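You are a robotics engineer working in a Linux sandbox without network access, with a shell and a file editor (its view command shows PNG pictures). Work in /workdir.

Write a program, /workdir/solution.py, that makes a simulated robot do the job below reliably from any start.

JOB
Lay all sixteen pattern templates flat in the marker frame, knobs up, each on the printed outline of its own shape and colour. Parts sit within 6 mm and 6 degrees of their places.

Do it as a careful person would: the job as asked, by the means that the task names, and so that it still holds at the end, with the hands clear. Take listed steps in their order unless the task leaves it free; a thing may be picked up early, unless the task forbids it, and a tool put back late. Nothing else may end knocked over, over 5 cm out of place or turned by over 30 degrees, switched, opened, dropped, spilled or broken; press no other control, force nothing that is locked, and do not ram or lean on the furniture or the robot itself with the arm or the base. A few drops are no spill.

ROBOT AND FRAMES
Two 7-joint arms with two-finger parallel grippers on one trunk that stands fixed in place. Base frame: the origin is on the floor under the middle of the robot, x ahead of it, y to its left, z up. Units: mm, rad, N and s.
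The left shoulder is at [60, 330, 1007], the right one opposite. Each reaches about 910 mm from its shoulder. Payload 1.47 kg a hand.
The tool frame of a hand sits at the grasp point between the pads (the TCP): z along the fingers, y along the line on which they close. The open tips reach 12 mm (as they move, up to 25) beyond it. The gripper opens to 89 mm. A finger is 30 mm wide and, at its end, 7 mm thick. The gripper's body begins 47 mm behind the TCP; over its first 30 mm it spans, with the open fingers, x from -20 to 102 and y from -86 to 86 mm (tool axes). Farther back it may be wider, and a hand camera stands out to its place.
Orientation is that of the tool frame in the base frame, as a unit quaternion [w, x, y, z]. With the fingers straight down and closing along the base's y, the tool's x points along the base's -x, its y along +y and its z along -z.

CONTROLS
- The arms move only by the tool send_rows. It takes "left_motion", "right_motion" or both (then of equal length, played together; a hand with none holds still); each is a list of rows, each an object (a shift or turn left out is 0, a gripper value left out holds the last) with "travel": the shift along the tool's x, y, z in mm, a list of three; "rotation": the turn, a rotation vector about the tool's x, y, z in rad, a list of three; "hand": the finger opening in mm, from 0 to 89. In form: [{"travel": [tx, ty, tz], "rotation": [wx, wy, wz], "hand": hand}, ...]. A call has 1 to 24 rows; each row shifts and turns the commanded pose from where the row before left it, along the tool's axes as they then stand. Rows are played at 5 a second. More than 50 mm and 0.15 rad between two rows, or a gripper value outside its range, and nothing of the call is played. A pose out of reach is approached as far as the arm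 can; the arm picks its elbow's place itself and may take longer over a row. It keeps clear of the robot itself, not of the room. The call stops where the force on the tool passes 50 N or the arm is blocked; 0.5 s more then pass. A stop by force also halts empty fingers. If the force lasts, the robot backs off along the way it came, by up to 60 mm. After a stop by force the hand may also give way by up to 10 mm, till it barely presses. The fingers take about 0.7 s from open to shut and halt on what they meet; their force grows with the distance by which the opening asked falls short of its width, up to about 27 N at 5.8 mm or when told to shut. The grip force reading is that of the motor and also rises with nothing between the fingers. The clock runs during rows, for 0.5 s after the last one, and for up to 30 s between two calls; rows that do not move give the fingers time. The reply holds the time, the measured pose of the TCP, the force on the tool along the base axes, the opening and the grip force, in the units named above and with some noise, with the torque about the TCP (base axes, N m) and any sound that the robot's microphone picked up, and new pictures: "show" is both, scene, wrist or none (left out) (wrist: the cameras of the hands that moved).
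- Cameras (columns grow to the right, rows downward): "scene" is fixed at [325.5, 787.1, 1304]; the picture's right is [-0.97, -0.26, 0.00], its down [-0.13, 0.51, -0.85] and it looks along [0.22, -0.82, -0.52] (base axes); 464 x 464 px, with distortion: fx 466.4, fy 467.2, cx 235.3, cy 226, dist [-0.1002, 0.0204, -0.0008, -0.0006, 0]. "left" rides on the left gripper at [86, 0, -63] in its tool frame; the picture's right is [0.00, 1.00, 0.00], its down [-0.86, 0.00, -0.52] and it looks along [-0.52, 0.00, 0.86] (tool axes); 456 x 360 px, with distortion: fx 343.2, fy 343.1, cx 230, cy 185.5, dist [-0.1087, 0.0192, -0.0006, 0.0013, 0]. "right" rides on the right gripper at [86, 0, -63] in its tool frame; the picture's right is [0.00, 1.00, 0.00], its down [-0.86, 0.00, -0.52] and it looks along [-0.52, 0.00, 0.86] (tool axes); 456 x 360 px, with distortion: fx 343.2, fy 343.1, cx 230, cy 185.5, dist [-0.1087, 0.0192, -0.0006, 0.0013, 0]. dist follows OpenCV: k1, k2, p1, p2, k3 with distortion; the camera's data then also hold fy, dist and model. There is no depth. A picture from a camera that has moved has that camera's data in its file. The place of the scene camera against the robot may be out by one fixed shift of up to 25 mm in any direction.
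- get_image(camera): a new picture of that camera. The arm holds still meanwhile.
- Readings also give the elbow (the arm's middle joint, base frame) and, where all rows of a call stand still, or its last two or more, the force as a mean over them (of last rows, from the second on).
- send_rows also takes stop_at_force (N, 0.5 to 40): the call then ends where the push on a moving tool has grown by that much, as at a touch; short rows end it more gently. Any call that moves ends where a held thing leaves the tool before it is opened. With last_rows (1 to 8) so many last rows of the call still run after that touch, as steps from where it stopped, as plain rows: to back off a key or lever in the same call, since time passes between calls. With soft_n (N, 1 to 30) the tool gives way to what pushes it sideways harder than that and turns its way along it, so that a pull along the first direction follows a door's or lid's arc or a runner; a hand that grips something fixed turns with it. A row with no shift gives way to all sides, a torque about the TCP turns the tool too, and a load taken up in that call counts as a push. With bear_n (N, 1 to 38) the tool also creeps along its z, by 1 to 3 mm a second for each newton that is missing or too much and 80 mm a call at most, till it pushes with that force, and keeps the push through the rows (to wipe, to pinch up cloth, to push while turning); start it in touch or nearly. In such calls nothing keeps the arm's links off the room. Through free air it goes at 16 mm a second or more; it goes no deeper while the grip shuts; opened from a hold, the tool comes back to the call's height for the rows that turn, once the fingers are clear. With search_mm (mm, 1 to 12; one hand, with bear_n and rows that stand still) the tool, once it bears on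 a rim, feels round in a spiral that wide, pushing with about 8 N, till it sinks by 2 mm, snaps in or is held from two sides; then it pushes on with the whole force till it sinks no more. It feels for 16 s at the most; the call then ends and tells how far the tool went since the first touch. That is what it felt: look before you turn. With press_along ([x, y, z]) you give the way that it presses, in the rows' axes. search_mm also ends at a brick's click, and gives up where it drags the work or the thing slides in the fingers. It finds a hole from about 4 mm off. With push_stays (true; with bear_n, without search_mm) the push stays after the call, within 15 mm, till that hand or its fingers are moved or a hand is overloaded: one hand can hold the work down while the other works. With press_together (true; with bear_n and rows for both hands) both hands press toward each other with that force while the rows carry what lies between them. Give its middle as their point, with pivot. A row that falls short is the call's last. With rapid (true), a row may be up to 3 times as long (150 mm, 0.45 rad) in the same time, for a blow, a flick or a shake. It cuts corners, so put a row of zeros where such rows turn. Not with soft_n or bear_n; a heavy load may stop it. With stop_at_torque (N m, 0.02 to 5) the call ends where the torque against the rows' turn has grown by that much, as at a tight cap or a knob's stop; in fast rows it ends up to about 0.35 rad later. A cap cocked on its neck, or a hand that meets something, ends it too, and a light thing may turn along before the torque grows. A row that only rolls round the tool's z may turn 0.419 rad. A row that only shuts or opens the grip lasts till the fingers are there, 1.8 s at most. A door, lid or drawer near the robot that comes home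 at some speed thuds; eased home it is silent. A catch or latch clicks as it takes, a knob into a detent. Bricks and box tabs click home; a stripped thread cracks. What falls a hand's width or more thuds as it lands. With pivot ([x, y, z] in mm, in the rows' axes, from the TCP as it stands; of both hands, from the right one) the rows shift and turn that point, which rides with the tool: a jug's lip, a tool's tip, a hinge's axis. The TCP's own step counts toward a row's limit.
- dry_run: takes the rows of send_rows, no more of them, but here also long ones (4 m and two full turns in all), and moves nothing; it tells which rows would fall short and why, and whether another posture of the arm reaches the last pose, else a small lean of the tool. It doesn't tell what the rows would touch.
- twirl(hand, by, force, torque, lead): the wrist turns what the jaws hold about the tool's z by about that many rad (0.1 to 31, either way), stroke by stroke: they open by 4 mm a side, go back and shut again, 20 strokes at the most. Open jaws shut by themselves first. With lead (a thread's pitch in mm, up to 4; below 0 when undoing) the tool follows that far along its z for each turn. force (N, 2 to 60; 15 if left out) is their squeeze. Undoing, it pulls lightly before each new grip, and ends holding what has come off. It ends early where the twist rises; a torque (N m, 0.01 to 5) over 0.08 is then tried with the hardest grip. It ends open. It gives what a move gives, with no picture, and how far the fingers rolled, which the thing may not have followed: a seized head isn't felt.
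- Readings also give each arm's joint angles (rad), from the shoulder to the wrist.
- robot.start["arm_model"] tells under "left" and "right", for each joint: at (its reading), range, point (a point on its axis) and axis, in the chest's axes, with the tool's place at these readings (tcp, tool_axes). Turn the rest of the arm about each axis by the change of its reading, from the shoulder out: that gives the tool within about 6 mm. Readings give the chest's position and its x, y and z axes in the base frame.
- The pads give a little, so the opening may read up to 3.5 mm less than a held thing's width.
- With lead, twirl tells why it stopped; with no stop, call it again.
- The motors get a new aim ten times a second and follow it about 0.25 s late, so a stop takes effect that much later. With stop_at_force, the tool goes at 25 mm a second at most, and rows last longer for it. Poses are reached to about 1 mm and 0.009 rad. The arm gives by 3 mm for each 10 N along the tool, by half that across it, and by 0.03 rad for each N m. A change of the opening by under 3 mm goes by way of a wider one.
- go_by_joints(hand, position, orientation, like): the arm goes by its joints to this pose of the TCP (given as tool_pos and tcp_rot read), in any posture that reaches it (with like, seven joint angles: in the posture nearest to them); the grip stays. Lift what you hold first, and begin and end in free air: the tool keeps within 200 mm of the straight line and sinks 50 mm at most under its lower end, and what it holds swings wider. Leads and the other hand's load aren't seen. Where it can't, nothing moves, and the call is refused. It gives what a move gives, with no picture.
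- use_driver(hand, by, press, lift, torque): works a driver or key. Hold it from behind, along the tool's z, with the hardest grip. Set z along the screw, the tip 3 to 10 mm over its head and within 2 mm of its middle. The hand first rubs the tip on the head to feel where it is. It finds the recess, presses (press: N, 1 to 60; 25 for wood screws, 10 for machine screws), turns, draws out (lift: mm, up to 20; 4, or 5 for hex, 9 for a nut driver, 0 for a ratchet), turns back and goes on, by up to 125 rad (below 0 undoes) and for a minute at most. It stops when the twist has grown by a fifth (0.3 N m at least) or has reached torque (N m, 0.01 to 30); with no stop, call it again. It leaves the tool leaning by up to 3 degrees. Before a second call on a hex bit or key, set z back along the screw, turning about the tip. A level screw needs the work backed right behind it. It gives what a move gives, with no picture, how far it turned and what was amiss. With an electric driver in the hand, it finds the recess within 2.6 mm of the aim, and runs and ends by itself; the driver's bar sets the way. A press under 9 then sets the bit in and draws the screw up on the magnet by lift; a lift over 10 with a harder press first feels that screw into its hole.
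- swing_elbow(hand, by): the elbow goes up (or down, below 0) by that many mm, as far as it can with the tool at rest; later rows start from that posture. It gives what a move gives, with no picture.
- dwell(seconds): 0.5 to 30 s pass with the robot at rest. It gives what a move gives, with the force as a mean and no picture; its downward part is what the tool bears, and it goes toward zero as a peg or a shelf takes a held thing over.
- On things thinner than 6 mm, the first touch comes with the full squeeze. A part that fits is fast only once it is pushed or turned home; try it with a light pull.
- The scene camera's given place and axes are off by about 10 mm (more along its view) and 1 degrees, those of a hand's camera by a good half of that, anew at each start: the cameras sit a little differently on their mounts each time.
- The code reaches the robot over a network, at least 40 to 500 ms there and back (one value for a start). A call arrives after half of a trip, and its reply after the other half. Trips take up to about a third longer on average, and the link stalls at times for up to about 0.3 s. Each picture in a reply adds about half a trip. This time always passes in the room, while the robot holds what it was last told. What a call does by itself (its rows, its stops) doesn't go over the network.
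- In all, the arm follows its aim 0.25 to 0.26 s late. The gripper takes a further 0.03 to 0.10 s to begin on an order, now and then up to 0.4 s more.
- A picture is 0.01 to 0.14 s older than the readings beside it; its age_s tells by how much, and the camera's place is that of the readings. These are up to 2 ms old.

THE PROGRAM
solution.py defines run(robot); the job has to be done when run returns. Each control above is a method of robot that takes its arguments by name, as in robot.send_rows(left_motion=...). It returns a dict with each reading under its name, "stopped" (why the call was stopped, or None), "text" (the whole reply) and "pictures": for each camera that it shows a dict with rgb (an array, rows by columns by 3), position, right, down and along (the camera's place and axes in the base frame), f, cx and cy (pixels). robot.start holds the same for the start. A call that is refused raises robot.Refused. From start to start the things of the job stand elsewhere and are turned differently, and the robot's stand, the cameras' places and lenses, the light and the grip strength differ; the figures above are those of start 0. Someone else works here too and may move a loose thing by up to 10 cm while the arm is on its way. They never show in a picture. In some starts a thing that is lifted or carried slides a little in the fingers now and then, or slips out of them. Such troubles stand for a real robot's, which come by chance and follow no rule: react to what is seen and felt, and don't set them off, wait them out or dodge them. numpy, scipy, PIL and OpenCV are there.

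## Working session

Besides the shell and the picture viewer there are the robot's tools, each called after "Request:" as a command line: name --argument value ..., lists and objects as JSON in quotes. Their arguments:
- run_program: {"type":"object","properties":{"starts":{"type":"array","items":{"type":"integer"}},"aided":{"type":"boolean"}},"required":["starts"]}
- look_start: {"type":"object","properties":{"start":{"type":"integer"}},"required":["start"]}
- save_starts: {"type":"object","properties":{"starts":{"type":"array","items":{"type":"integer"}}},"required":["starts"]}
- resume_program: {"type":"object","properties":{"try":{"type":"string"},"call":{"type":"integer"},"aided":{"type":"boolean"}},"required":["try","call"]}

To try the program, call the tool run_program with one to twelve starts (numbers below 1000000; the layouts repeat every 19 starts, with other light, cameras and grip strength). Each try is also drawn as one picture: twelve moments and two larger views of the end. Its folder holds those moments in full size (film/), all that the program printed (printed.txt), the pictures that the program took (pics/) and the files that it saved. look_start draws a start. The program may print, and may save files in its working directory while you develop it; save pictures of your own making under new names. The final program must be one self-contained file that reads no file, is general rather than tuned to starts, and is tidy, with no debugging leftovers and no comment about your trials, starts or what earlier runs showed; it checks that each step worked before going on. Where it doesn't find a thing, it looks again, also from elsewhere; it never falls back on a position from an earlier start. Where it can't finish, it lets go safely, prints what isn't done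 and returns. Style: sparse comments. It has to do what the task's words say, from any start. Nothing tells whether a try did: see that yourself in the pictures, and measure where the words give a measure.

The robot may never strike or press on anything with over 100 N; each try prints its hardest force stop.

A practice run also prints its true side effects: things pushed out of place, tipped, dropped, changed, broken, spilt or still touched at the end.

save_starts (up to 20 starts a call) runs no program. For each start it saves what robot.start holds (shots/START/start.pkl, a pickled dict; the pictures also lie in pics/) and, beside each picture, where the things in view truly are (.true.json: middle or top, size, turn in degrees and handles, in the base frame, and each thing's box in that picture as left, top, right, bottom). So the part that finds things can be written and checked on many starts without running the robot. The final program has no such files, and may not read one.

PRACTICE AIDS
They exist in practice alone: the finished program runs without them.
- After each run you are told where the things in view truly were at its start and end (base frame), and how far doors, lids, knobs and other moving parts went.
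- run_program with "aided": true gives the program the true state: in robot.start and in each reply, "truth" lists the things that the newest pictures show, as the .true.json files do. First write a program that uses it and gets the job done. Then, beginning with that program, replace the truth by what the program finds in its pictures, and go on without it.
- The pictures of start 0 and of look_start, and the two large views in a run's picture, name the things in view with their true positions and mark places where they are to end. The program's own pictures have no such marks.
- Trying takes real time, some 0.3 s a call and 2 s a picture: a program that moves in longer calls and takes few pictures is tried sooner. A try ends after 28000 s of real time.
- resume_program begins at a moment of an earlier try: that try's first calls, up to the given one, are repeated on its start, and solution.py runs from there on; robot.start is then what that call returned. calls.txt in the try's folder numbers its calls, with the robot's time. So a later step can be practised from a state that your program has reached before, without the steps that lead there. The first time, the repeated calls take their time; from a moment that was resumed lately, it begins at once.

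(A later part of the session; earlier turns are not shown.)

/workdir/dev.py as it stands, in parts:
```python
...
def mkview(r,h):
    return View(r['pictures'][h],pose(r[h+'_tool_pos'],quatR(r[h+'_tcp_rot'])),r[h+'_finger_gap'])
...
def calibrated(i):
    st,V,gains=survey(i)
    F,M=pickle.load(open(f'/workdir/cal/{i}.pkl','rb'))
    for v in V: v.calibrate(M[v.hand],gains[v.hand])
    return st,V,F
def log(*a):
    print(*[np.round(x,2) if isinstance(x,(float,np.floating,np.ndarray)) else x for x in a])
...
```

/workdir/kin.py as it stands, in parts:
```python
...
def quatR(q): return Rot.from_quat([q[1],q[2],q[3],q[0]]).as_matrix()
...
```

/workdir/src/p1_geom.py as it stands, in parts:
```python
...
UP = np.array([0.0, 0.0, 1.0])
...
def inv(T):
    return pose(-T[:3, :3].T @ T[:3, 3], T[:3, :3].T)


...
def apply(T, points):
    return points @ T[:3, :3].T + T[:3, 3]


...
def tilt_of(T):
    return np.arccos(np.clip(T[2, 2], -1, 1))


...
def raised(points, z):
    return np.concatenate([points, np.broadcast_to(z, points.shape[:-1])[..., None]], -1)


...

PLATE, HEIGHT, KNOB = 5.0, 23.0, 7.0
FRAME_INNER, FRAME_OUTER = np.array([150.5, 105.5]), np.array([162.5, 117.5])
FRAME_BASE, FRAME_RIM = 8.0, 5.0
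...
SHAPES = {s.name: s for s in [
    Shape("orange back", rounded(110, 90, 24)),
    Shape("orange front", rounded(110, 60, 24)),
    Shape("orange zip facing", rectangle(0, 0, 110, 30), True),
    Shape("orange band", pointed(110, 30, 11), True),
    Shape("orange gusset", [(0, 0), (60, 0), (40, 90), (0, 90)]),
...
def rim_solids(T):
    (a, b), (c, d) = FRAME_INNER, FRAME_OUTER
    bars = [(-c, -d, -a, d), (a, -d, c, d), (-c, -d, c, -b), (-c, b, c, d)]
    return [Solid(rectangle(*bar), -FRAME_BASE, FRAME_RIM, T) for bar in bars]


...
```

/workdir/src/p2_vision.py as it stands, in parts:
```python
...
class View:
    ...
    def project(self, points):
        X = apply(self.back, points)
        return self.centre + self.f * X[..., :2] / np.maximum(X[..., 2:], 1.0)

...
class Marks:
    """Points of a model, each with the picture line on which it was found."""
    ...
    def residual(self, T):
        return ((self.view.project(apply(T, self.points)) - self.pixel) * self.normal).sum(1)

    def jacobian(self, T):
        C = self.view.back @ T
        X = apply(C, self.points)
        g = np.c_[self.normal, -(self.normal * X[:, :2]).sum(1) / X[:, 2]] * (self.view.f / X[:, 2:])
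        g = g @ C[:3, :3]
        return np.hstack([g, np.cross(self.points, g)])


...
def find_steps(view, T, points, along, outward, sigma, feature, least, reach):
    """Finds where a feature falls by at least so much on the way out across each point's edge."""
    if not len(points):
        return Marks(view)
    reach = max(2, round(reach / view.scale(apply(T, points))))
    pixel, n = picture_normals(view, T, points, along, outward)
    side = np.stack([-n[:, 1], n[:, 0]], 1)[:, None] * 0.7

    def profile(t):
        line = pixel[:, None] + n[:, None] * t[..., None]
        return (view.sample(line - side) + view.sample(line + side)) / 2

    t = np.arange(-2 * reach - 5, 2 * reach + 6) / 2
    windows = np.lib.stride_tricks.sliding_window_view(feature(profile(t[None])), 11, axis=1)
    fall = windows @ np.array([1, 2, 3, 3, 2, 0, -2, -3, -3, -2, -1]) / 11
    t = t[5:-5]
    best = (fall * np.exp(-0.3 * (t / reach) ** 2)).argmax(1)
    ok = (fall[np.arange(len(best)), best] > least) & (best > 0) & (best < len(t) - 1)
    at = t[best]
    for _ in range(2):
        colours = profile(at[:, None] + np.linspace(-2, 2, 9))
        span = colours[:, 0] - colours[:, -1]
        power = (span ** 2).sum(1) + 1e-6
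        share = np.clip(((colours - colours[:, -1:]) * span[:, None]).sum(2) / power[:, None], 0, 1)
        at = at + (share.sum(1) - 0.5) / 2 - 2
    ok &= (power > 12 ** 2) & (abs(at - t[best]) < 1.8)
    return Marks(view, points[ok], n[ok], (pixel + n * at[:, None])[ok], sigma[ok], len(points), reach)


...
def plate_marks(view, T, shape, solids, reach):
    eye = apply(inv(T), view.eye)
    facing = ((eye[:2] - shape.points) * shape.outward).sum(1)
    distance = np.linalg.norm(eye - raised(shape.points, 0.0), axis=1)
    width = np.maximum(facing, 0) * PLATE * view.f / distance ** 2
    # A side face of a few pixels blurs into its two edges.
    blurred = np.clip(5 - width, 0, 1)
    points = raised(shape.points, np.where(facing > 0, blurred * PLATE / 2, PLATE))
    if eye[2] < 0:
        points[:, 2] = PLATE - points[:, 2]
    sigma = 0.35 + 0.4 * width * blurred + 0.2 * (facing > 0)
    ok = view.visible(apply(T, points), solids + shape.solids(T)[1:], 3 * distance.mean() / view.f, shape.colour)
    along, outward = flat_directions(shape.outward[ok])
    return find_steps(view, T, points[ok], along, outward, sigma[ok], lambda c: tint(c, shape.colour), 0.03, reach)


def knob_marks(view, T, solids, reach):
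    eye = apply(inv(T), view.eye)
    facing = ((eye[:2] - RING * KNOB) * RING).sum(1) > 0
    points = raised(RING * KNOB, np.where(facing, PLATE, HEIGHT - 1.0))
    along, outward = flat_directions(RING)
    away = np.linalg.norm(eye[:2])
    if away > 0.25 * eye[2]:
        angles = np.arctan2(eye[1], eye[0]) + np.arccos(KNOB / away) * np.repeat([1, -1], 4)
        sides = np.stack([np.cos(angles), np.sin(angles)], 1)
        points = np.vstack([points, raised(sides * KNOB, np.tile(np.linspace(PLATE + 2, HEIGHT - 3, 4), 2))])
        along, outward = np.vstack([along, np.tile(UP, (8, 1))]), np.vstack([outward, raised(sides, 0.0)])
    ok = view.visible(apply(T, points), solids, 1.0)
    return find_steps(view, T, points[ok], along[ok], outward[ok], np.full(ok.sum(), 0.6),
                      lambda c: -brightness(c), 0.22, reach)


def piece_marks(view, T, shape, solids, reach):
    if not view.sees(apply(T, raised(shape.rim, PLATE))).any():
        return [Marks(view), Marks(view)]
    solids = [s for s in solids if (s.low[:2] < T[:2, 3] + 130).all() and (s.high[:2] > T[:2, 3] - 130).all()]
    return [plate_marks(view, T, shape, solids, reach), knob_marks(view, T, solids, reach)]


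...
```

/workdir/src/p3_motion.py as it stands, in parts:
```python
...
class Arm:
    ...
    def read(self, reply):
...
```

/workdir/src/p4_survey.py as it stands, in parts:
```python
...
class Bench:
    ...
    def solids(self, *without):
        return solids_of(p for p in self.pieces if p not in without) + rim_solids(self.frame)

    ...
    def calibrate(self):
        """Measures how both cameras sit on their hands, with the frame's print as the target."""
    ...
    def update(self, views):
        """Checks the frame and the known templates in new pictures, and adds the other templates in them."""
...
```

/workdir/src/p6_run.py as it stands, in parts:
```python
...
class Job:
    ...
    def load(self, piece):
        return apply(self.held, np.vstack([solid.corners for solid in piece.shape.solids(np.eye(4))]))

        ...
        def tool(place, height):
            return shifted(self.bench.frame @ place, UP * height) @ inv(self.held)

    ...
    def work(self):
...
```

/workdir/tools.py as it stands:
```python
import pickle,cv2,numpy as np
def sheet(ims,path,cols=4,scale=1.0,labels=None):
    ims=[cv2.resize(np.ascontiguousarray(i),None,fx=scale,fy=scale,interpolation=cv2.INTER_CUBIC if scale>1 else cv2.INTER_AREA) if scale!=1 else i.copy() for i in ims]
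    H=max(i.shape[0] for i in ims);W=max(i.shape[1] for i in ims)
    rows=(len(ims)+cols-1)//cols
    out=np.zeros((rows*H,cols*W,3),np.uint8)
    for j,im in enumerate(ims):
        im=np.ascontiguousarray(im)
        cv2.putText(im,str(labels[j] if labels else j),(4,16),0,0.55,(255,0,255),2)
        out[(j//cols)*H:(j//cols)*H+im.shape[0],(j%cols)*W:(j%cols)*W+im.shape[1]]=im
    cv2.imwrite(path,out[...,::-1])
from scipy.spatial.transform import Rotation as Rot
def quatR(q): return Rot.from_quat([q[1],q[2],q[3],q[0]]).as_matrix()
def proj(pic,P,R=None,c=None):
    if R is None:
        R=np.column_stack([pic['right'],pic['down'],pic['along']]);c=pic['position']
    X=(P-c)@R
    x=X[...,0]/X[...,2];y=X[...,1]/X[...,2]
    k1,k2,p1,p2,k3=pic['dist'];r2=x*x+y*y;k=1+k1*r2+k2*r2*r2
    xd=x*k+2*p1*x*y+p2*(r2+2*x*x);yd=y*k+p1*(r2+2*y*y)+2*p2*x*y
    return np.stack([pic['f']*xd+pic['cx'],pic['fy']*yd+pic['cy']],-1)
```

View /workdir/v/a.png

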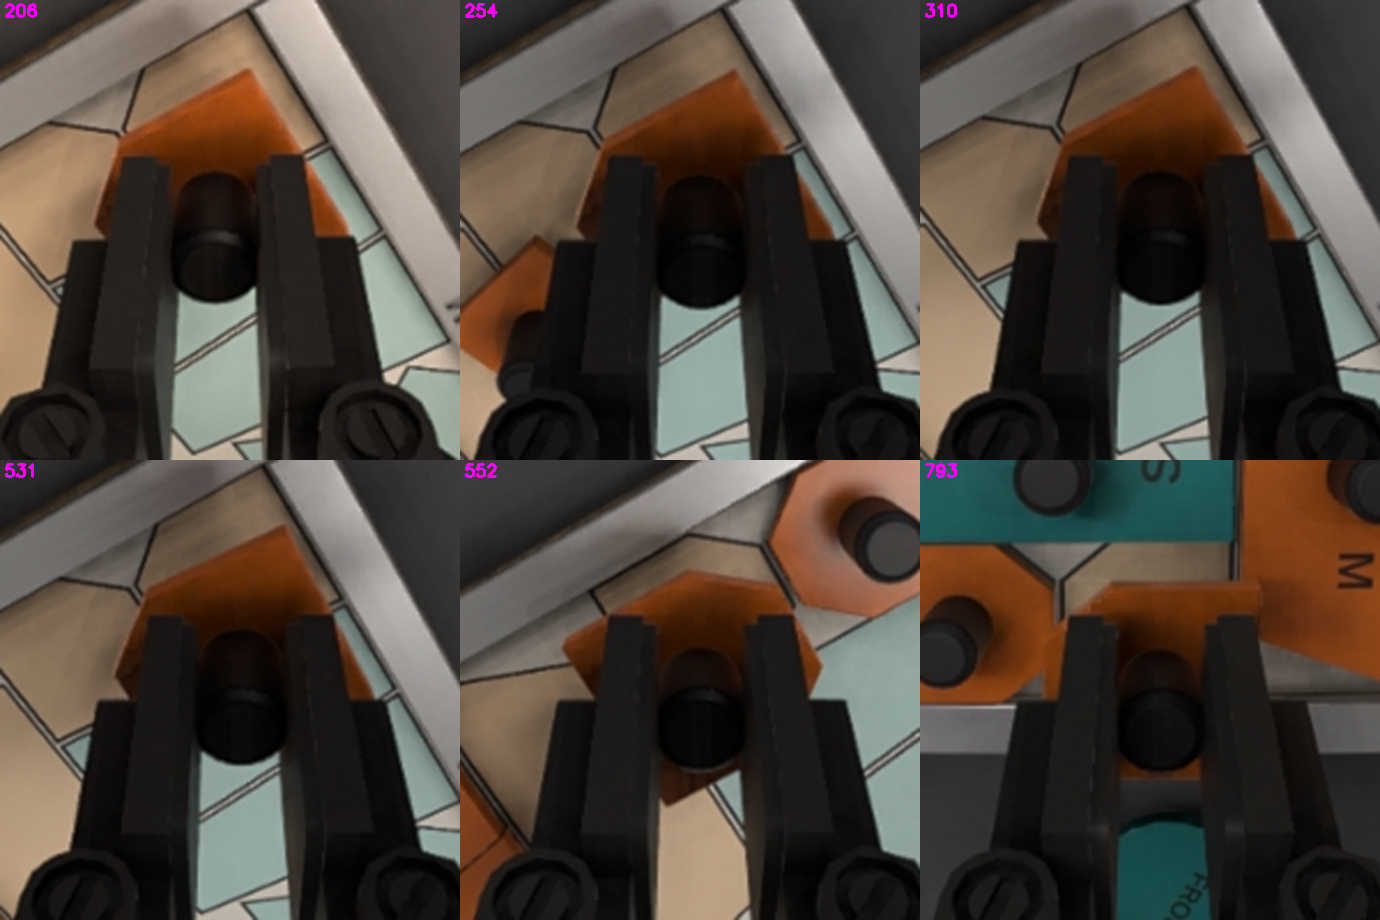

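```bash
cd /workdir && cat > t9.py <<'EOF'
from dev import *
L=pickle.load(open('runs/010_start1/log.pkl','rb'))['log']
def show(i):
    k,kw,r=L[i-1]
    h='left' if 'left_motion' in kw or kw.get('hand')=='left' else 'right'
    R=quatR(r[h+'_tcp_rot'])
    print(i,h,np.array(r[h+'_tool_pos']),'z',R[:,2],'lean %.1f'%np.degrees(np.arccos(-R[2,2])),'gap',r[h+'_finger_gap'],r[h+'_gripper_force'],r[h+'_wrist_force'],r[h+'_wrist_torque'],(r['stopped'] or '')[:150])
for i in [200,201,202,203,209,232,250,259,289,306,316,339,374,387,458,468,527,536,537,538,548,557,789,799,825]: show(i)
print(L[208][2]['text'])
print(L[488][2]['text'])
print(L[487][2]['text'])
EOF
python3 t9.py
```

```text
200 left [499.  464.8 780.7] z [-0.08 -0.16 -0.98] lean 10.1 gap 27.6 0.1 [0.5, -0.5, 0.3] [0.02, 0.0, -0.01] 
201 left [498.6 463.5 774.5] z [-0.08 -0.16 -0.98] lean 10.1 gap 27.6 0.1 [1.1, -0.5, 0.0] [0.0, -0.01, 0.0] 
202 left [498.7 463.6 774.8] z [-0.08 -0.16 -0.98] lean 10.1 gap 13.8 24.3 [0.1, -0.7, 0.7] [0.0, -0.01, 0.03] 
203 left [494.6 464.3 827.2] z [-0.08 -0.16 -0.98] lean 10.1 gap 13.8 24.1 [-0.6, -0.3, -0.8] [0.02, 0.04, -0.03] 
209 left [ 420.1 -143.8  796.3] z [-0.15 -0.26 -0.95] lean 17.5 gap 13.8 24.1 [0.4, -0.3, 0.2] [0.02, -0.02, -0.04] stopped in row 6 (left hand): the force on the tool changed by as much as was asked; the commanded pose now lies on the row's line, as far along as th
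232 left [ 463.5 -122.2  796. ] z [ 0.29 -0.07 -0.95] lean 17.3 gap 13.8 24.4 [0.9, -0.2, -0.9] [0.0, -0.02, 0.01] stopped in row 3 (left hand): the force on the tool changed by as much as was asked; the commanded pose now lies on the row's line, as far along as th
250 right [ 440.1 -374.5  786.8] z [ 0.13 -0.12 -0.98] lean 10.1 gap 14.0 24.0 [-0.2, -0.2, 0.8] [0.01, 0.03, -0.01] 
259 right [ 417.1 -146.6  796. ] z [-0.15 -0.24 -0.96] lean 16.7 gap 14.0 23.9 [0.4, 0.9, 0.4] [0.03, -0.03, -0.01] stopped in row 3 (right hand): the force on the tool changed by as much as was asked; the commanded pose now lies on the row's line, as far along as t
289 right [ 417. -227.  788.] z [-0.01  0.28 -0.96] lean 16.4 gap 14.0 24.3 [-0.1, -0.4, 0.6] [0.0, -0.02, -0.02] stopped in row 5 (right hand): the force on the tool changed by as much as was asked; the commanded pose now lies on the row's line, as far along as t
306 right [ 467.7 -123.4  795.2] z [ 0.16 -0.05 -0.99] lean 9.9 gap 14.1 22.9 [0.9, -0.8, -0.5] [0.0, 0.0, -0.01] 
316 right [ 420.2 -144.5  796.6] z [-0.15 -0.24 -0.96] lean 16.6 gap 14.1 24.2 [0.2, -0.3, 0.1] [-0.02, 0.0, 0.0] stopped in row 7 (right hand): the force on the tool changed by as much as was asked; the commanded pose now lies on the row's line, as far along as t
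339 right [ 465.7 -121.9  796.4] z [ 0.25 -0.14 -0.96] lean 16.7 gap 14.1 24.1 [-0.3, 0.0, 0.0] [-0.02, 0.0, 0.0] stopped in row 3 (right hand): the force on the tool changed by as much as was asked; the commanded pose now lies on the row's line, as far along as t
374 right [ 416.9 -224.5  786.9] z [ 0.    0.17 -0.99] lean 9.9 gap 13.8 24.4 [-0.2, -0.5, 0.9] [0.0, 0.02, 0.03] 
387 right [ 417.4 -146.2  795.8] z [-0.14 -0.24 -0.96] lean 16.2 gap 13.8 23.5 [0.6, 0.6, 0.4] [0.05, -0.03, -0.01] stopped in row 3 (right hand): the force on the tool changed by as much as was asked; the commanded pose now lies on the row's line, as far along as t
458 right [ 432.4 -139.1  794.8] z [-0.03 -0.17 -0.99] lean 9.9 gap 13.7 24.4 [0.9, 0.8, 0.3] [0.0, 0.01, -0.02] 
468 right [ 420.1 -143.6  796.1] z [-0.15 -0.25 -0.96] lean 16.8 gap 13.7 23.8 [-0.1, -0.7, -0.8] [0.03, -0.04, -0.02] stopped in row 7 (right hand): the force on the tool changed by as much as was asked; the commanded pose now lies on the row's line, as far along as t
527 right [ 414.9 -146.8  796.2] z [-0.2  -0.16 -0.96] lean 15.2 gap 13.9 24.3 [0.0, 0.1, 0.1] [0.0, 0.02, -0.03] 
536 right [ 417.9 -146.7  797.3] z [-0.08 -0.15 -0.99] lean 9.7 gap 13.9 23.6 [0.4, 0.4, 0.2] [0.01, 0.02, 0.0] 
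537 right [ 416.3 -148.1  797.3] z [-0.08 -0.14 -0.99] lean 9.6 gap 13.9 24.1 [1.2, -0.1, -0.9] [0.02, 0.0, -0.01] stopped in row 6 (right hand): the force on the tool changed by as much as was asked; the commanded pose now lies on the row's line, as far along as t
538 right [ 416.3 -147.7  794. ] z [-0.08 -0.15 -0.99] lean 9.7 gap 13.9 24.0 [-1.1, 0.4, -0.7] [-0.02, -0.03, 0.01] stopped in row 7 (right hand): the force on the tool changed by as much as was asked; the commanded pose now lies on the row's line, as far along as t
548 right [ 417.5 -215.8  788.1] z [ 0.   -0.34 -0.94] lean 20.0 gap 13.9 23.6 [0.0, -0.3, -0.5] [-0.03, -0.01, 0.0] 
557 right [ 455.7 -148.3  796.3] z [-0.19 -0.32 -0.93] lean 21.7 gap 13.9 23.8 [-0.1, -0.2, 0.5] [0.0, 0.01, -0.02] stopped in row 6 (right hand): the force on the tool changed by as much as was asked; the commanded pose now lies on the row's line, as far along as t
789 right [ 452.7 -158.3  796.3] z [ 0.    0.34 -0.94] lean 20.0 gap 14.2 24.3 [0.1, 0.0, -0.9] [0.0, -0.03, 0.0] 
799 right [ 453.3 -157.6  801.2] z [ 0.01  0.33 -0.94] lean 19.5 gap 14.2 23.4 [0.0, -0.2, 0.2] [0.0, -0.01, 0.02] stopped in row 7 (right hand): the force on the tool changed by as much as was asked; the commanded pose now lies on the row's line, as far along as t
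825 right [ 453.3 -157.7  796.3] z [ 0.01  0.34 -0.94] lean 19.7 gap 14.2 23.2 [0.1, -0.6, -0.8] [-0.03, 0.0, -0.01] stopped in row 7 (right hand): the force on the tool changed by as much as was asked; the commanded pose now lies on the row's line, as far along as t
t: 413.9
left_tool_pos: [420.1, -143.8, 796.3]
left_tcp_rot: [-0.132, -0.484, 0.862, -0.075]
left_wrist_force: [0.4, -0.3, 0.2]
left_wrist_torque: [0.02, -0.02, -0.04]
left_finger_gap: 13.8
left_gripper_force: 24.1
left_joint angles: [0.408, 0.641, 0.492, 1.805, 0.01, 0.675, -1.325]
left_elbow: [244.7, 221.5, 1211.1]
right_tool_pos: [300.2, -470.2, 1000.2]
right_tcp_rot: [-0.001, 0.969, -0.245, 0.0]
right_wrist_force: [0.2, 0.4, 0.9]
right_wrist_torque: [0.01, 0.03, -0.01]
right_finger_gap: 27.7
right_gripper_force: 0.1
right_joint angles: [-0.511, -0.7, -0.014, 2.545, -0.007, 1.297, -0.024]
right_elbow: [-72.6, -257.7, 1264.6]
left joints allow a turn about the tool's z of: [2.269, -4.887]
chest position: [0.0, -0.0, 1007.0]
chest axes: [[1.0, 0.0, 0.0], [0.0, 1.0, 0.0], [0.0, 0.0, 1.0]]
stopped in row 6 (left hand): the force on the tool changed by as much as was asked; the commanded pose now lies on the row's line, as far along as the tool got
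t: 926.5
left_tool_pos: [299.9, 469.9, 999.8]
left_tcp_rot: [-0.001, 0.969, 0.248, 0.002]
left_wrist_force: [0.2, -0.7, 0.4]
left_mean force: [-0.07, 0.0, -0.17]
left_wrist_torque: [0.0, -0.02, -0.01]
left_finger_gap: 28.1
left_gripper_force: 0.0
left_joint angles: [-0.511, -0.705, -0.012, 2.548, -0.01, 1.295, -0.017]
left_elbow: [-71.0, 256.1, 1264.0]
right_tool_pos: [418.9, -143.7, 824.0]
right_tcp_rot: [-0.128, -0.48, 0.865, -0.071]
right_wrist_force: [-0.4, -0.1, -0.3]
right_mean force: [-0.1, -0.06, 0.03]
right_wrist_torque: [0.02, -0.05, 0.0]
right_finger_gap: 28.2
right_gripper_force: 0.0
right_joint angles: [0.552, 0.195, -0.009, 2.215, -0.154, 1.0, 2.773]
right_elbow: [152.5, -275.7, 1285.8]
right joints allow a turn about the tool's z of: [0.349, -5.934]
chest position: [0.0, -0.0, 1007.0]
chest axes: [[1.0, 0.0, 0.0], [0.0, 1.0, 0.0], [0.0, 0.0, 1.0]]
t: 924.6
left_tool_pos: [299.9, 469.9, 999.8]
left_tcp_rot: [-0.001, 0.969, 0.248, 0.002]
left_wrist_force: [-0.9, 0.6, 0.0]
left_wrist_torque: [0.02, 0.01, -0.01]
left_finger_gap: 28.1
left_gripper_force: 0.1
left_joint angles: [-0.511, -0.705, -0.012, 2.548, -0.01, 1.295, -0.017]
left_elbow: [-71.0, 256.1, 1264.0]
right_tool_pos: [418.8, -143.7, 824.0]
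right_tcp_rot: [-0.128, -0.48, 0.865, -0.071]
right_wrist_force: [0.5, 0.5, 0.2]
right_wrist_torque: [0.0, -0.01, 0.01]
right_finger_gap: 0.0
right_gripper_force: 18.6
right_joint angles: [0.552, 0.195, -0.009, 2.217, -0.154, 1.0, 2.773]
right_elbow: [150.4, -272.8, 1286.7]
right joints allow a turn about the tool's z of: [0.349, -5.934]
chest position: [0.0, -0.0, 1007.0]
chest axes: [[1.0, 0.0, 0.0], [0.0, 1.0, 0.0], [0.0, 0.0, 1.0]]
```

```bash
cd /workdir && python3 - <<'EOF'
import json
print(json.load(open('shots/1/pics/000_scene.true.json'))['things'][:6])
EOF
cat > replay.py <<'EOF'
# replays a run with the code it ran with, and stores the contexts of the measurements
import sys,glob,pickle
from dev import *
import dev
d=glob.glob(f'runs/{sys.argv[1]}*')[0]
D=pickle.load(open(d+'/log.pkl','rb'))
class R:
    class Refused(Exception): pass
    start=D['start'];n=0
    def __getattr__(s,k):
        def call(**kw):
            kk,kw0,r=D['log'][R.n];R.n+=1
            assert kk==k,(R.n,kk,k)
            if 'refused' in r: raise R.Refused(r['refused'])
            return r
        return call
dev.log=lambda *a:None
ctx=[]
def wrapm(name):
    f=getattr(Job,name)
    def g(s,*a):
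        b=s.bench
        piece=[x for x in a if isinstance(x,Piece)][0]
        e=dict(kind=name,n=R.n,shape=piece.shape.name,T0=piece.T.copy(),held0=s.held,frame=b.frame,others=[(p.shape.name,p.T) for p in b.pieces if p is not piece])
        try: return f(s,*a)
        finally:
            e.update(T=piece.T.copy(),held=s.held,n1=R.n);ctx.append(e)
    setattr(Job,name,g)
for n in('check_place','check_grip','release','pick'): wrapm(n)
j=Job(R());j.work()
pickle.dump(dict(ctx=ctx,mounts={a.name:(a.mount,a.gains) for a in j.bench.arms},final=[(p.shape.name,p.T) for p in j.bench.pieces],frame=j.bench.frame),open(d+'/ctx.pkl','wb'))
print(R.n,len(ctx))
EOF
time python3 replay.py 010
```

```text
[{'name': 'marker frame', 'centre': [504.0, -22.0, 758.0], 'size': [325.0, 235.0, 13.0], 'yaw': -91.0, 'tilt': 0, 'foot_top_z': [752.0, 765.0], 'box': [172, 219, 297, 274]}, {'name': 'orange back template', 'centre': [682.0, 364.0, 763.0], 'size': [109.0, 89.0, 23.0], 'yaw': 51.0, 'tilt': 0, 'foot_top_z': [752.0, 775.0], 'box': [70, 289, 145, 321]}, {'name': 'orange front template', 'centre': [634.0, -269.0, 763.0], 'size': [109.0, 59.0, 23.0], 'yaw': -91.0, 'tilt': 0, 'foot_top_z': [752.0, 775.0], 'box': [195, 208, 222, 221]}, {'name': 'orange zip facing template', 'centre': [362.0, -497.0, 751.0], 'size': [109.0, 29.0, 23.0], 'yaw': -34.0, 'tilt': 0, 'foot_top_z': [740.0, 763.0], 'box': [295, 199, 328, 210]}, {'name': 'orange band template', 'centre': [435.0, 185.0, 763.0], 'size': [109.0, 29.0, 23.0], 'yaw': -1.0, 'tilt': 0, 'foot_top_z': [752.0, 775.0], 'box': [231, 268, 285, 284]}, {'name': 'teal zip facing template', 'centre': [335.0, 217.0, 751.0], 'size': [89.0, 25.0, 23.0], 'yaw': -93.0, 'tilt': 0, 'foot_top_z': [740.0, 763.0], 'box': [297, 283, 315, 305]}]
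863 132
real	0m54.746s
user	1m5.076s
sys	0m0.483s
```

```bash
cd /workdir && cat > ctxlib.py <<'EOF'
from dev import *
def loadrun(r):
    d=glob.glob(f'runs/{r}*')[0]
    L=pickle.load(open(d+'/log.pkl','rb'))['log'];C=pickle.load(open(d+'/ctx.pkl','rb'))
    def view(n):
        r=L[n-1][2];h=list(r['pictures'])[0];v=mkview(r,h);v.calibrate(*C['mounts'][h]);v.hand=h;return v
    return L,C,view
def osolids(e,rim=True): return [s for n,T in e['others'] for s in SHAPES[n].solids(T)]+(rim_solids(e['frame']) if rim else [])
def overlay(v,shape,T,marks=(),half=60,k=4,centre=None):
    c=v.project(apply(T,UP*10)) if centre is None else centre
    M=np.array([[k,0,(half-c[0])*k],[0,k,(half-c[1])*k]],float)
    im=cv2.warpAffine((255*(np.clip(v.rgb,0,255)/255)**0.6).astype(np.uint8),M,(2*half*k,2*half*k),flags=cv2.INTER_CUBIC)
    f=lambda p:np.rint((p*k+M[:,2])*8).astype(np.int32)
    a=np.linspace(0,2*np.pi,40);ring=np.stack([np.cos(a),np.sin(a)],1)
    for o,z in((shape.rim,0.),(shape.rim,PLATE),(ring*KNOB,PLATE),(ring*KNOB,HEIGHT)):
        for p in f(v.project(apply(T,raised(o,z)))): cv2.circle(im,tuple(p),8,(255,255,0),-1,cv2.LINE_AA,3)
    for m in marks:
        for p in f(m.pixel): cv2.circle(im,tuple(p),12,(0,255,255),-1,cv2.LINE_AA,3)
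    return im
EOF
cat > t10.py <<'EOF'
from ctxlib import *
L,C,view=loadrun('010')
ims=[];lab=[]
for e in C['ctx']:
    if e['kind']=='check_place' and e['n'] in(198,246,586,731,544,235):
        v=view(e['n']);s=SHAPES[e['shape']]
        ims.append(overlay(v,s,e['T'],half=46,k=5));lab.append(e['n'])
sheet(ims,'v/a.png',3,labels=lab)
EOF
python3 t10.py
```

```text
(no output)
```

View /workdir/v/a.png

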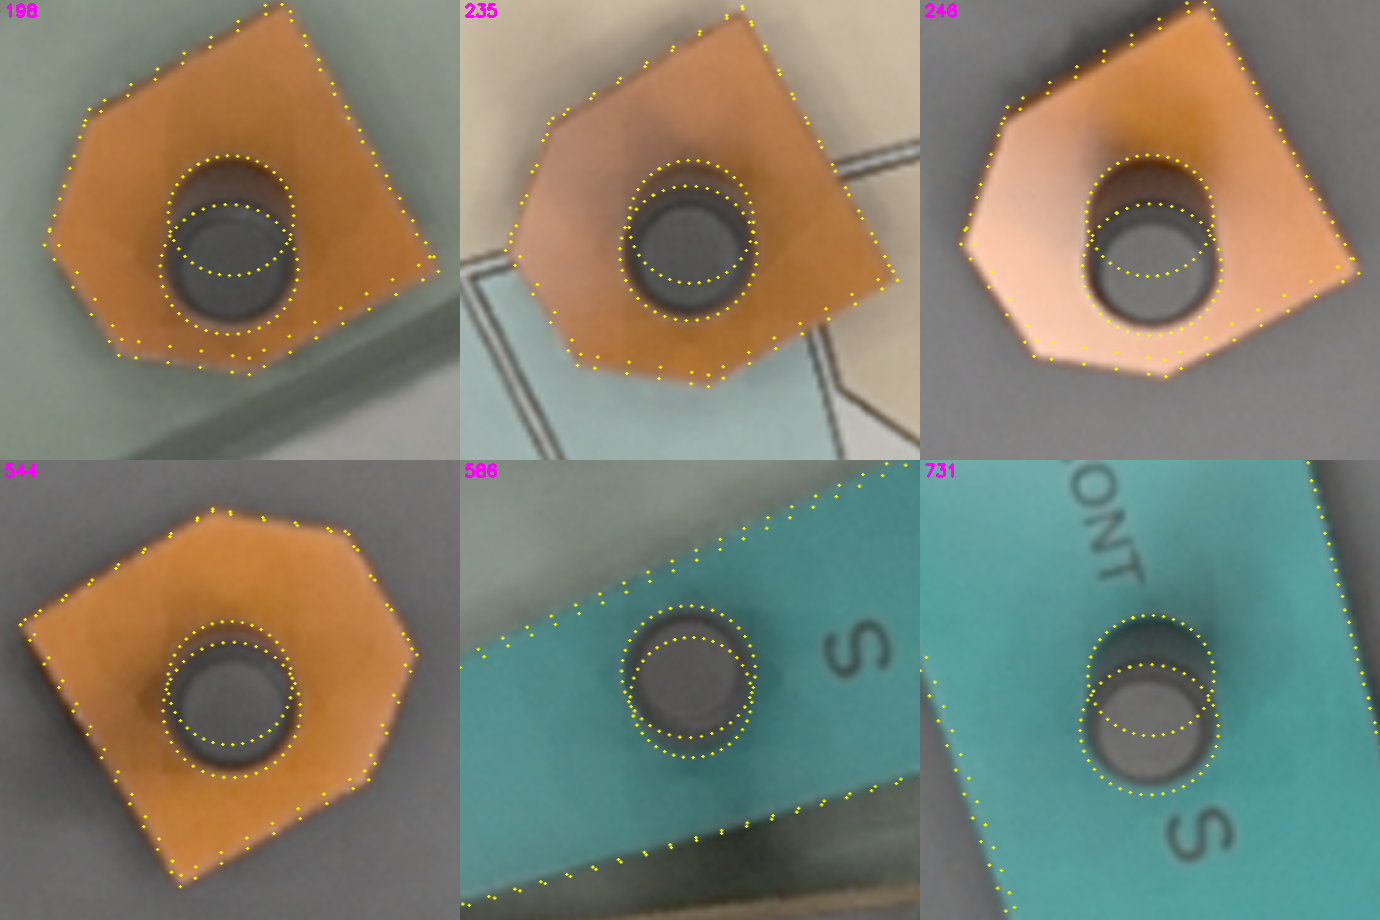

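```bash
cd /workdir && cat > t11.py <<'EOF'
from ctxlib import *
L,C,view=loadrun(sys.argv[1])
rows=[];E=[e for e in C['ctx'] if e['kind']=='check_place' and tilt_of(e['T'])<1e-3]
A=[];b=[]
names=['plate top z','plate bottom z','plate px','knob base z','knob top z','knob px']
for k,e in enumerate(E):
    v=view(e['n']);s=SHAPES[e['shape']];T=e['T']
    for kind,m in enumerate(piece_marks(v,T,s,osolids(e),1.0)):
        if not len(m.points): continue
        r=m.residual(T);J=m.jacobian(T)
        for ri,Ji,p in zip(r,J,m.points):
            a=np.zeros(6+3*len(E));a[6+3*k:9+3*k]=Ji[[0,1,5]]
            if kind==0:
                if 0.01<p[2]<PLATE-.01: continue
                a[0 if p[2]>1 else 1]=Ji[2];a[2]=1
            else:
                if p[2]==PLATE:a[3]=Ji[2]
                elif p[2]==HEIGHT-1:a[4]=Ji[2]
                a[5]=1
            A.append(a);b.append(-ri)
A=np.array(A);b=np.array(b)
w=np.ones(len(b))
for _ in range(6):
    x=np.linalg.lstsq(A*w[:,None],b*w,rcond=None)[0];r=A@x-b;w=1/np.sqrt(1+(r/0.4)**2)
cov=np.linalg.inv((A*w[:,None]).T@(A*w[:,None])+1e-9*np.eye(A.shape[1]))*0.3**2
for i,n in enumerate(names):print(n,round(x[i],2),'+-',round(np.sqrt(cov[i,i]),2),'n',(A[:,i]!=0).sum(),'rms',np.std(r[A[:,i]!=0]).round(2))
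print(x[6:].reshape(-1,3)*[1,1,57])
EOF
python3 t11.py 010
```

```text
plate top z -0.41 +- 0.1 n 1186 rms 0.21
plate bottom z -0.0 +- 9486.83 n 0 rms nan
plate px -0.12 +- 0.03 n 1186 rms 0.21
knob base z -0.44 +- 0.12 n 217 rms 0.36
knob top z -0.72 +- 0.1 n 276 rms 0.13
knob px -0.31 +- 0.02 n 651 rms 0.3
[[ 0.23  0.12 -0.18]
 [-0.28  0.02 -0.08]
 [-0.18  0.17 -0.06]
 [-0.22 -0.01 -0.04]
 [ 0.   -0.04  0.  ]
 [ 0.01 -0.22  0.02]
 [-0.06 -0.11 -0.14]
 [-0.15  0.09  0.04]
 [-0.16  0.04 -0.15]
 [-0.12  0.07 -0.08]
 [-0.17  0.39  0.42]
 [-0.16 -0.02 -0.01]
 [-0.15  0.21  0.05]
 [-0.2   0.03  0.02]
 [-0.13  0.01 -0.03]
 [-0.24  0.07  0.03]
 [-0.24  0.04 -0.51]
 [ 0.16 -0.02 -0.03]
 [ 0.08 -0.    0.03]
 [ 0.08 -0.12 -0.09]
 [ 0.16 -0.05 -0.01]
 [ 0.01  0.09 -0.07]
 [-0.15  0.1   0.03]
 [-0.13 -0.34 -0.1 ]
 [ 0.06 -0.11  0.01]
 [-0.13  0.16 -0.1 ]
 [ 0.13 -0.18 -0.  ]
 [-0.11 -0.03 -0.05]
 [-0.42  0.14  0.05]
 [-0.09  0.09 -0.5 ]
 [-0.02 -0.06  0.01]]
numpy/_core/_methods.py:222: RuntimeWarning: Degrees of freedom <= 0 for slice
  ret = _var(a, axis=axis, dtype=dtype, out=out, ddof=ddof,
numpy/_core/_methods.py:180: RuntimeWarning: invalid value encountered in divide
  arrmean = um.true_divide(arrmean, div, out=arrmean,
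numpy/_core/_methods.py:214: RuntimeWarning: invalid value encountered in scalar divide
  ret = ret.dtype.type(ret / rcount)
```

```bash
cd /workdir && cat > t10.py <<'EOF'
from ctxlib import *
L,C,view=loadrun('010')
ims=[];lab=[]
for e in C['ctx']:
    if e['kind']=='check_grip' and e['n'] in(552,574,739,793,839,703):
        v=view(e['n']);s=SHAPES[e['shape']]
        ims.append(overlay(v,s,v.tool@e['held0'],half=155,k=3,centre=np.array([244,250]))[100:800]);lab.append(e['n'])
sheet(ims,'v/a.png',2,labels=lab,scale=0.8)
EOF
python3 t10.py
```

```text
(no output)
```

View /workdir/v/a.png

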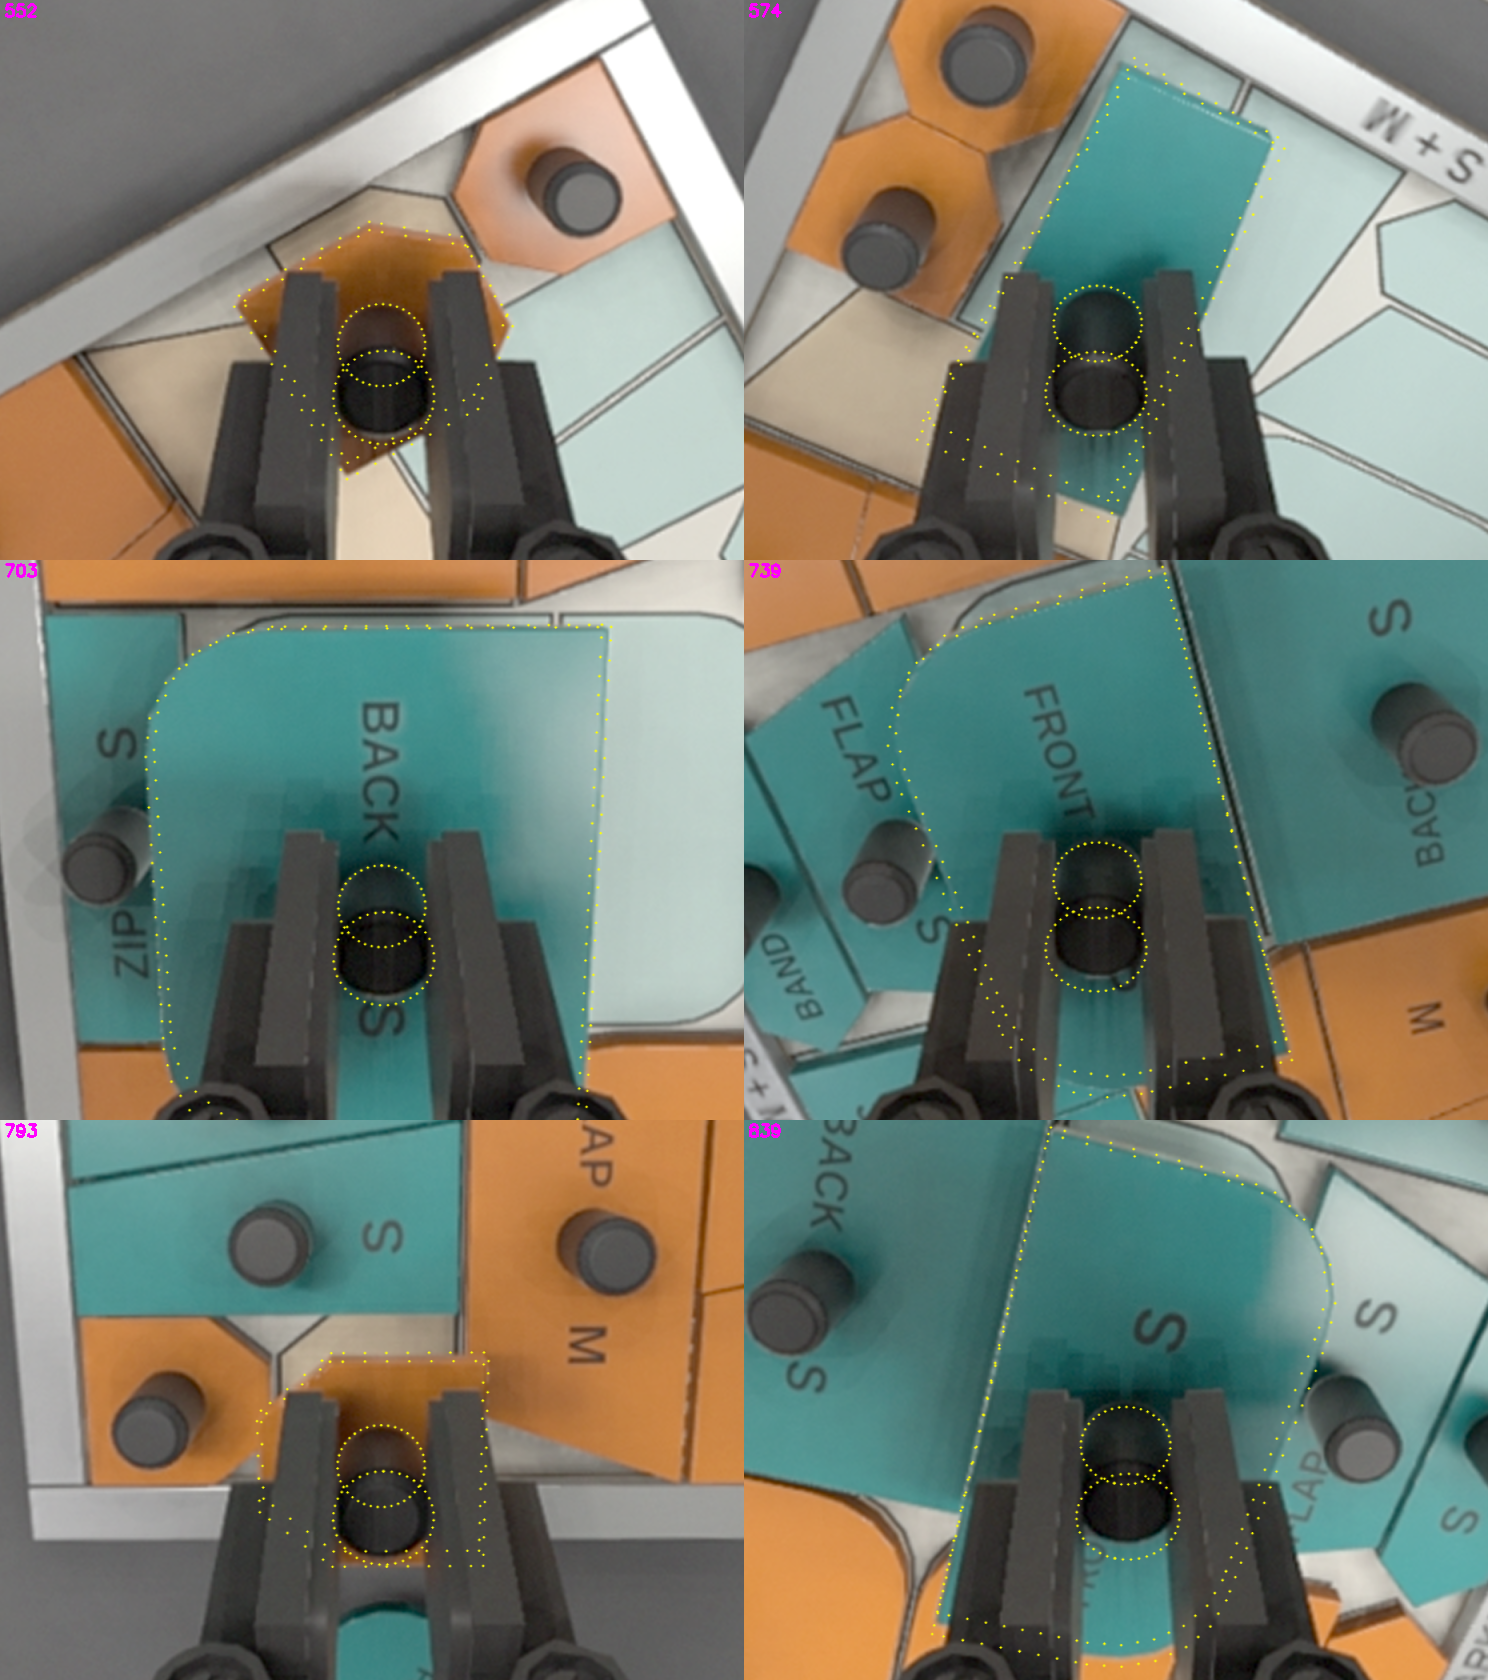

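```bash
cd /workdir && cp -r src src_010 && sed -i 's/np.where(facing, PLATE, HEIGHT - 1.0)/np.where(facing, PLATE, HEIGHT - 1.4)/' src/p2_vision.py && sed -i 's/HEIGHT-1:/HEIGHT-1.4:/; /^print(x\[6/d' t11.py && for g in 1.0 1.5 2.2; do cp src_010/p2_vision.py /tmp/p2.py; python3 - <<EOF
import re
s=open('src/p2_vision.py').read()
s=re.sub(r"colours = .*profile\(at\[:, None\] \+ np.linspace\(-2, 2, 9\)\).*","colours = 100*(profile(at[:, None] + np.linspace(-2, 2, 9))/100)**$g",s)
open('src/p2_vision.py','w').write(s)
EOF
echo gamma $g; python3 t11.py 010 2>/dev/null; done
```

```text
gamma 1.0
plate top z -0.41 +- 0.1 n 1186 rms 0.21
plate bottom z 0.0 +- 9486.83 n 0 rms nan
plate px -0.12 +- 0.03 n 1186 rms 0.21
knob base z -0.44 +- 0.12 n 217 rms 0.36
knob top z -0.32 +- 0.1 n 276 rms 0.13
knob px -0.31 +- 0.02 n 651 rms 0.3
gamma 1.5
plate top z -0.43 +- 0.1 n 1182 rms 0.2
plate bottom z -0.0 +- 9486.83 n 0 rms nan
plate px -0.22 +- 0.03 n 1182 rms 0.2
knob base z -0.51 +- 0.12 n 217 rms 0.36
knob top z -0.44 +- 0.1 n 276 rms 0.13
knob px -0.16 +- 0.02 n 651 rms 0.3
gamma 2.2
plate top z -0.38 +- 0.1 n 1150 rms 0.19
plate bottom z 0.0 +- 9486.83 n 0 rms nan
plate px -0.38 +- 0.03 n 1150 rms 0.19
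knob base z -0.54 +- 0.13 n 217 rms 0.37
knob top z -0.51 +- 0.1 n 276 rms 0.17
knob px 0.03 +- 0.02 n 651 rms 0.31
```

```bash
cd /workdir && python3 - <<'EOF'
import pickle,numpy as np
print([round(pickle.load(open(f'cal/{i}.pkl','rb'))[0][2,3],2) for i in range(19)])
s=open('src/p2_vision.py').read()
old=s[s.index("    for _ in range(2):\n        colours ="):s.index("    return Marks(view, points[ok], n[ok]")]
new='''    for _ in range(2):
        colours = profile(at[:, None] + np.linspace(-2, 2, 9))
        light = colours ** 2.2
        span = light[:, 0] - light[:, -1]
        share = ((light - light[:, -1:]) * span[:, None]).sum(2) / ((span ** 2).sum(1)[:, None] + 1e-6)
        at = at + (np.clip(share, 0, 1).sum(1) - 0.5) / 2 - 2
    ok &= (np.linalg.norm(colours[:, 0] - colours[:, -1], axis=1) > 12) & (abs(at - t[best]) < 1.8)
'''
s=s.replace(old,new)
s=s.replace("points = raised(shape.points, np.where(facing > 0, blurred * PLATE / 2, PLATE))","points = raised(shape.points - BEVEL * shape.outward, np.where(facing > 0, blurred * PLATE / 2, PLATE))")
s=s.replace("np.where(facing, PLATE, HEIGHT - 1.4)","np.where(facing, PLATE, HEIGHT - CHAMFER)")
open('src/p2_vision.py','w').write(s)
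s=open('src/p1_geom.py').read()
s=s.replace("PLATE, HEIGHT, KNOB = 5.0, 23.0, 7.0","PLATE, HEIGHT, KNOB = 5.0, 23.0, 7.0\nBEVEL, CHAMFER = 0.17, 1.4")
open('src/p1_geom.py','w').write(s)
EOF
python3 t11.py 010 2>/dev/null
```

```text
[np.float64(760.06), np.float64(760.26), np.float64(760.27), np.float64(760.07), np.float64(760.04), np.float64(760.25), np.float64(760.22), np.float64(759.86), np.float64(760.03), np.float64(760.02), np.float64(760.0), np.float64(759.96), np.float64(760.07), np.float64(760.14), np.float64(759.96), np.float64(760.24), np.float64(760.01), np.float64(760.12), np.float64(759.96)]
plate top z -0.38 +- 0.1 n 1168 rms 0.19
plate bottom z -0.0 +- 9486.83 n 0 rms nan
plate px -0.08 +- 0.03 n 1168 rms 0.19
knob base z -0.45 +- 0.13 n 217 rms 0.37
knob top z -0.43 +- 0.1 n 276 rms 0.17
knob px 0.03 +- 0.02 n 651 rms 0.31
```

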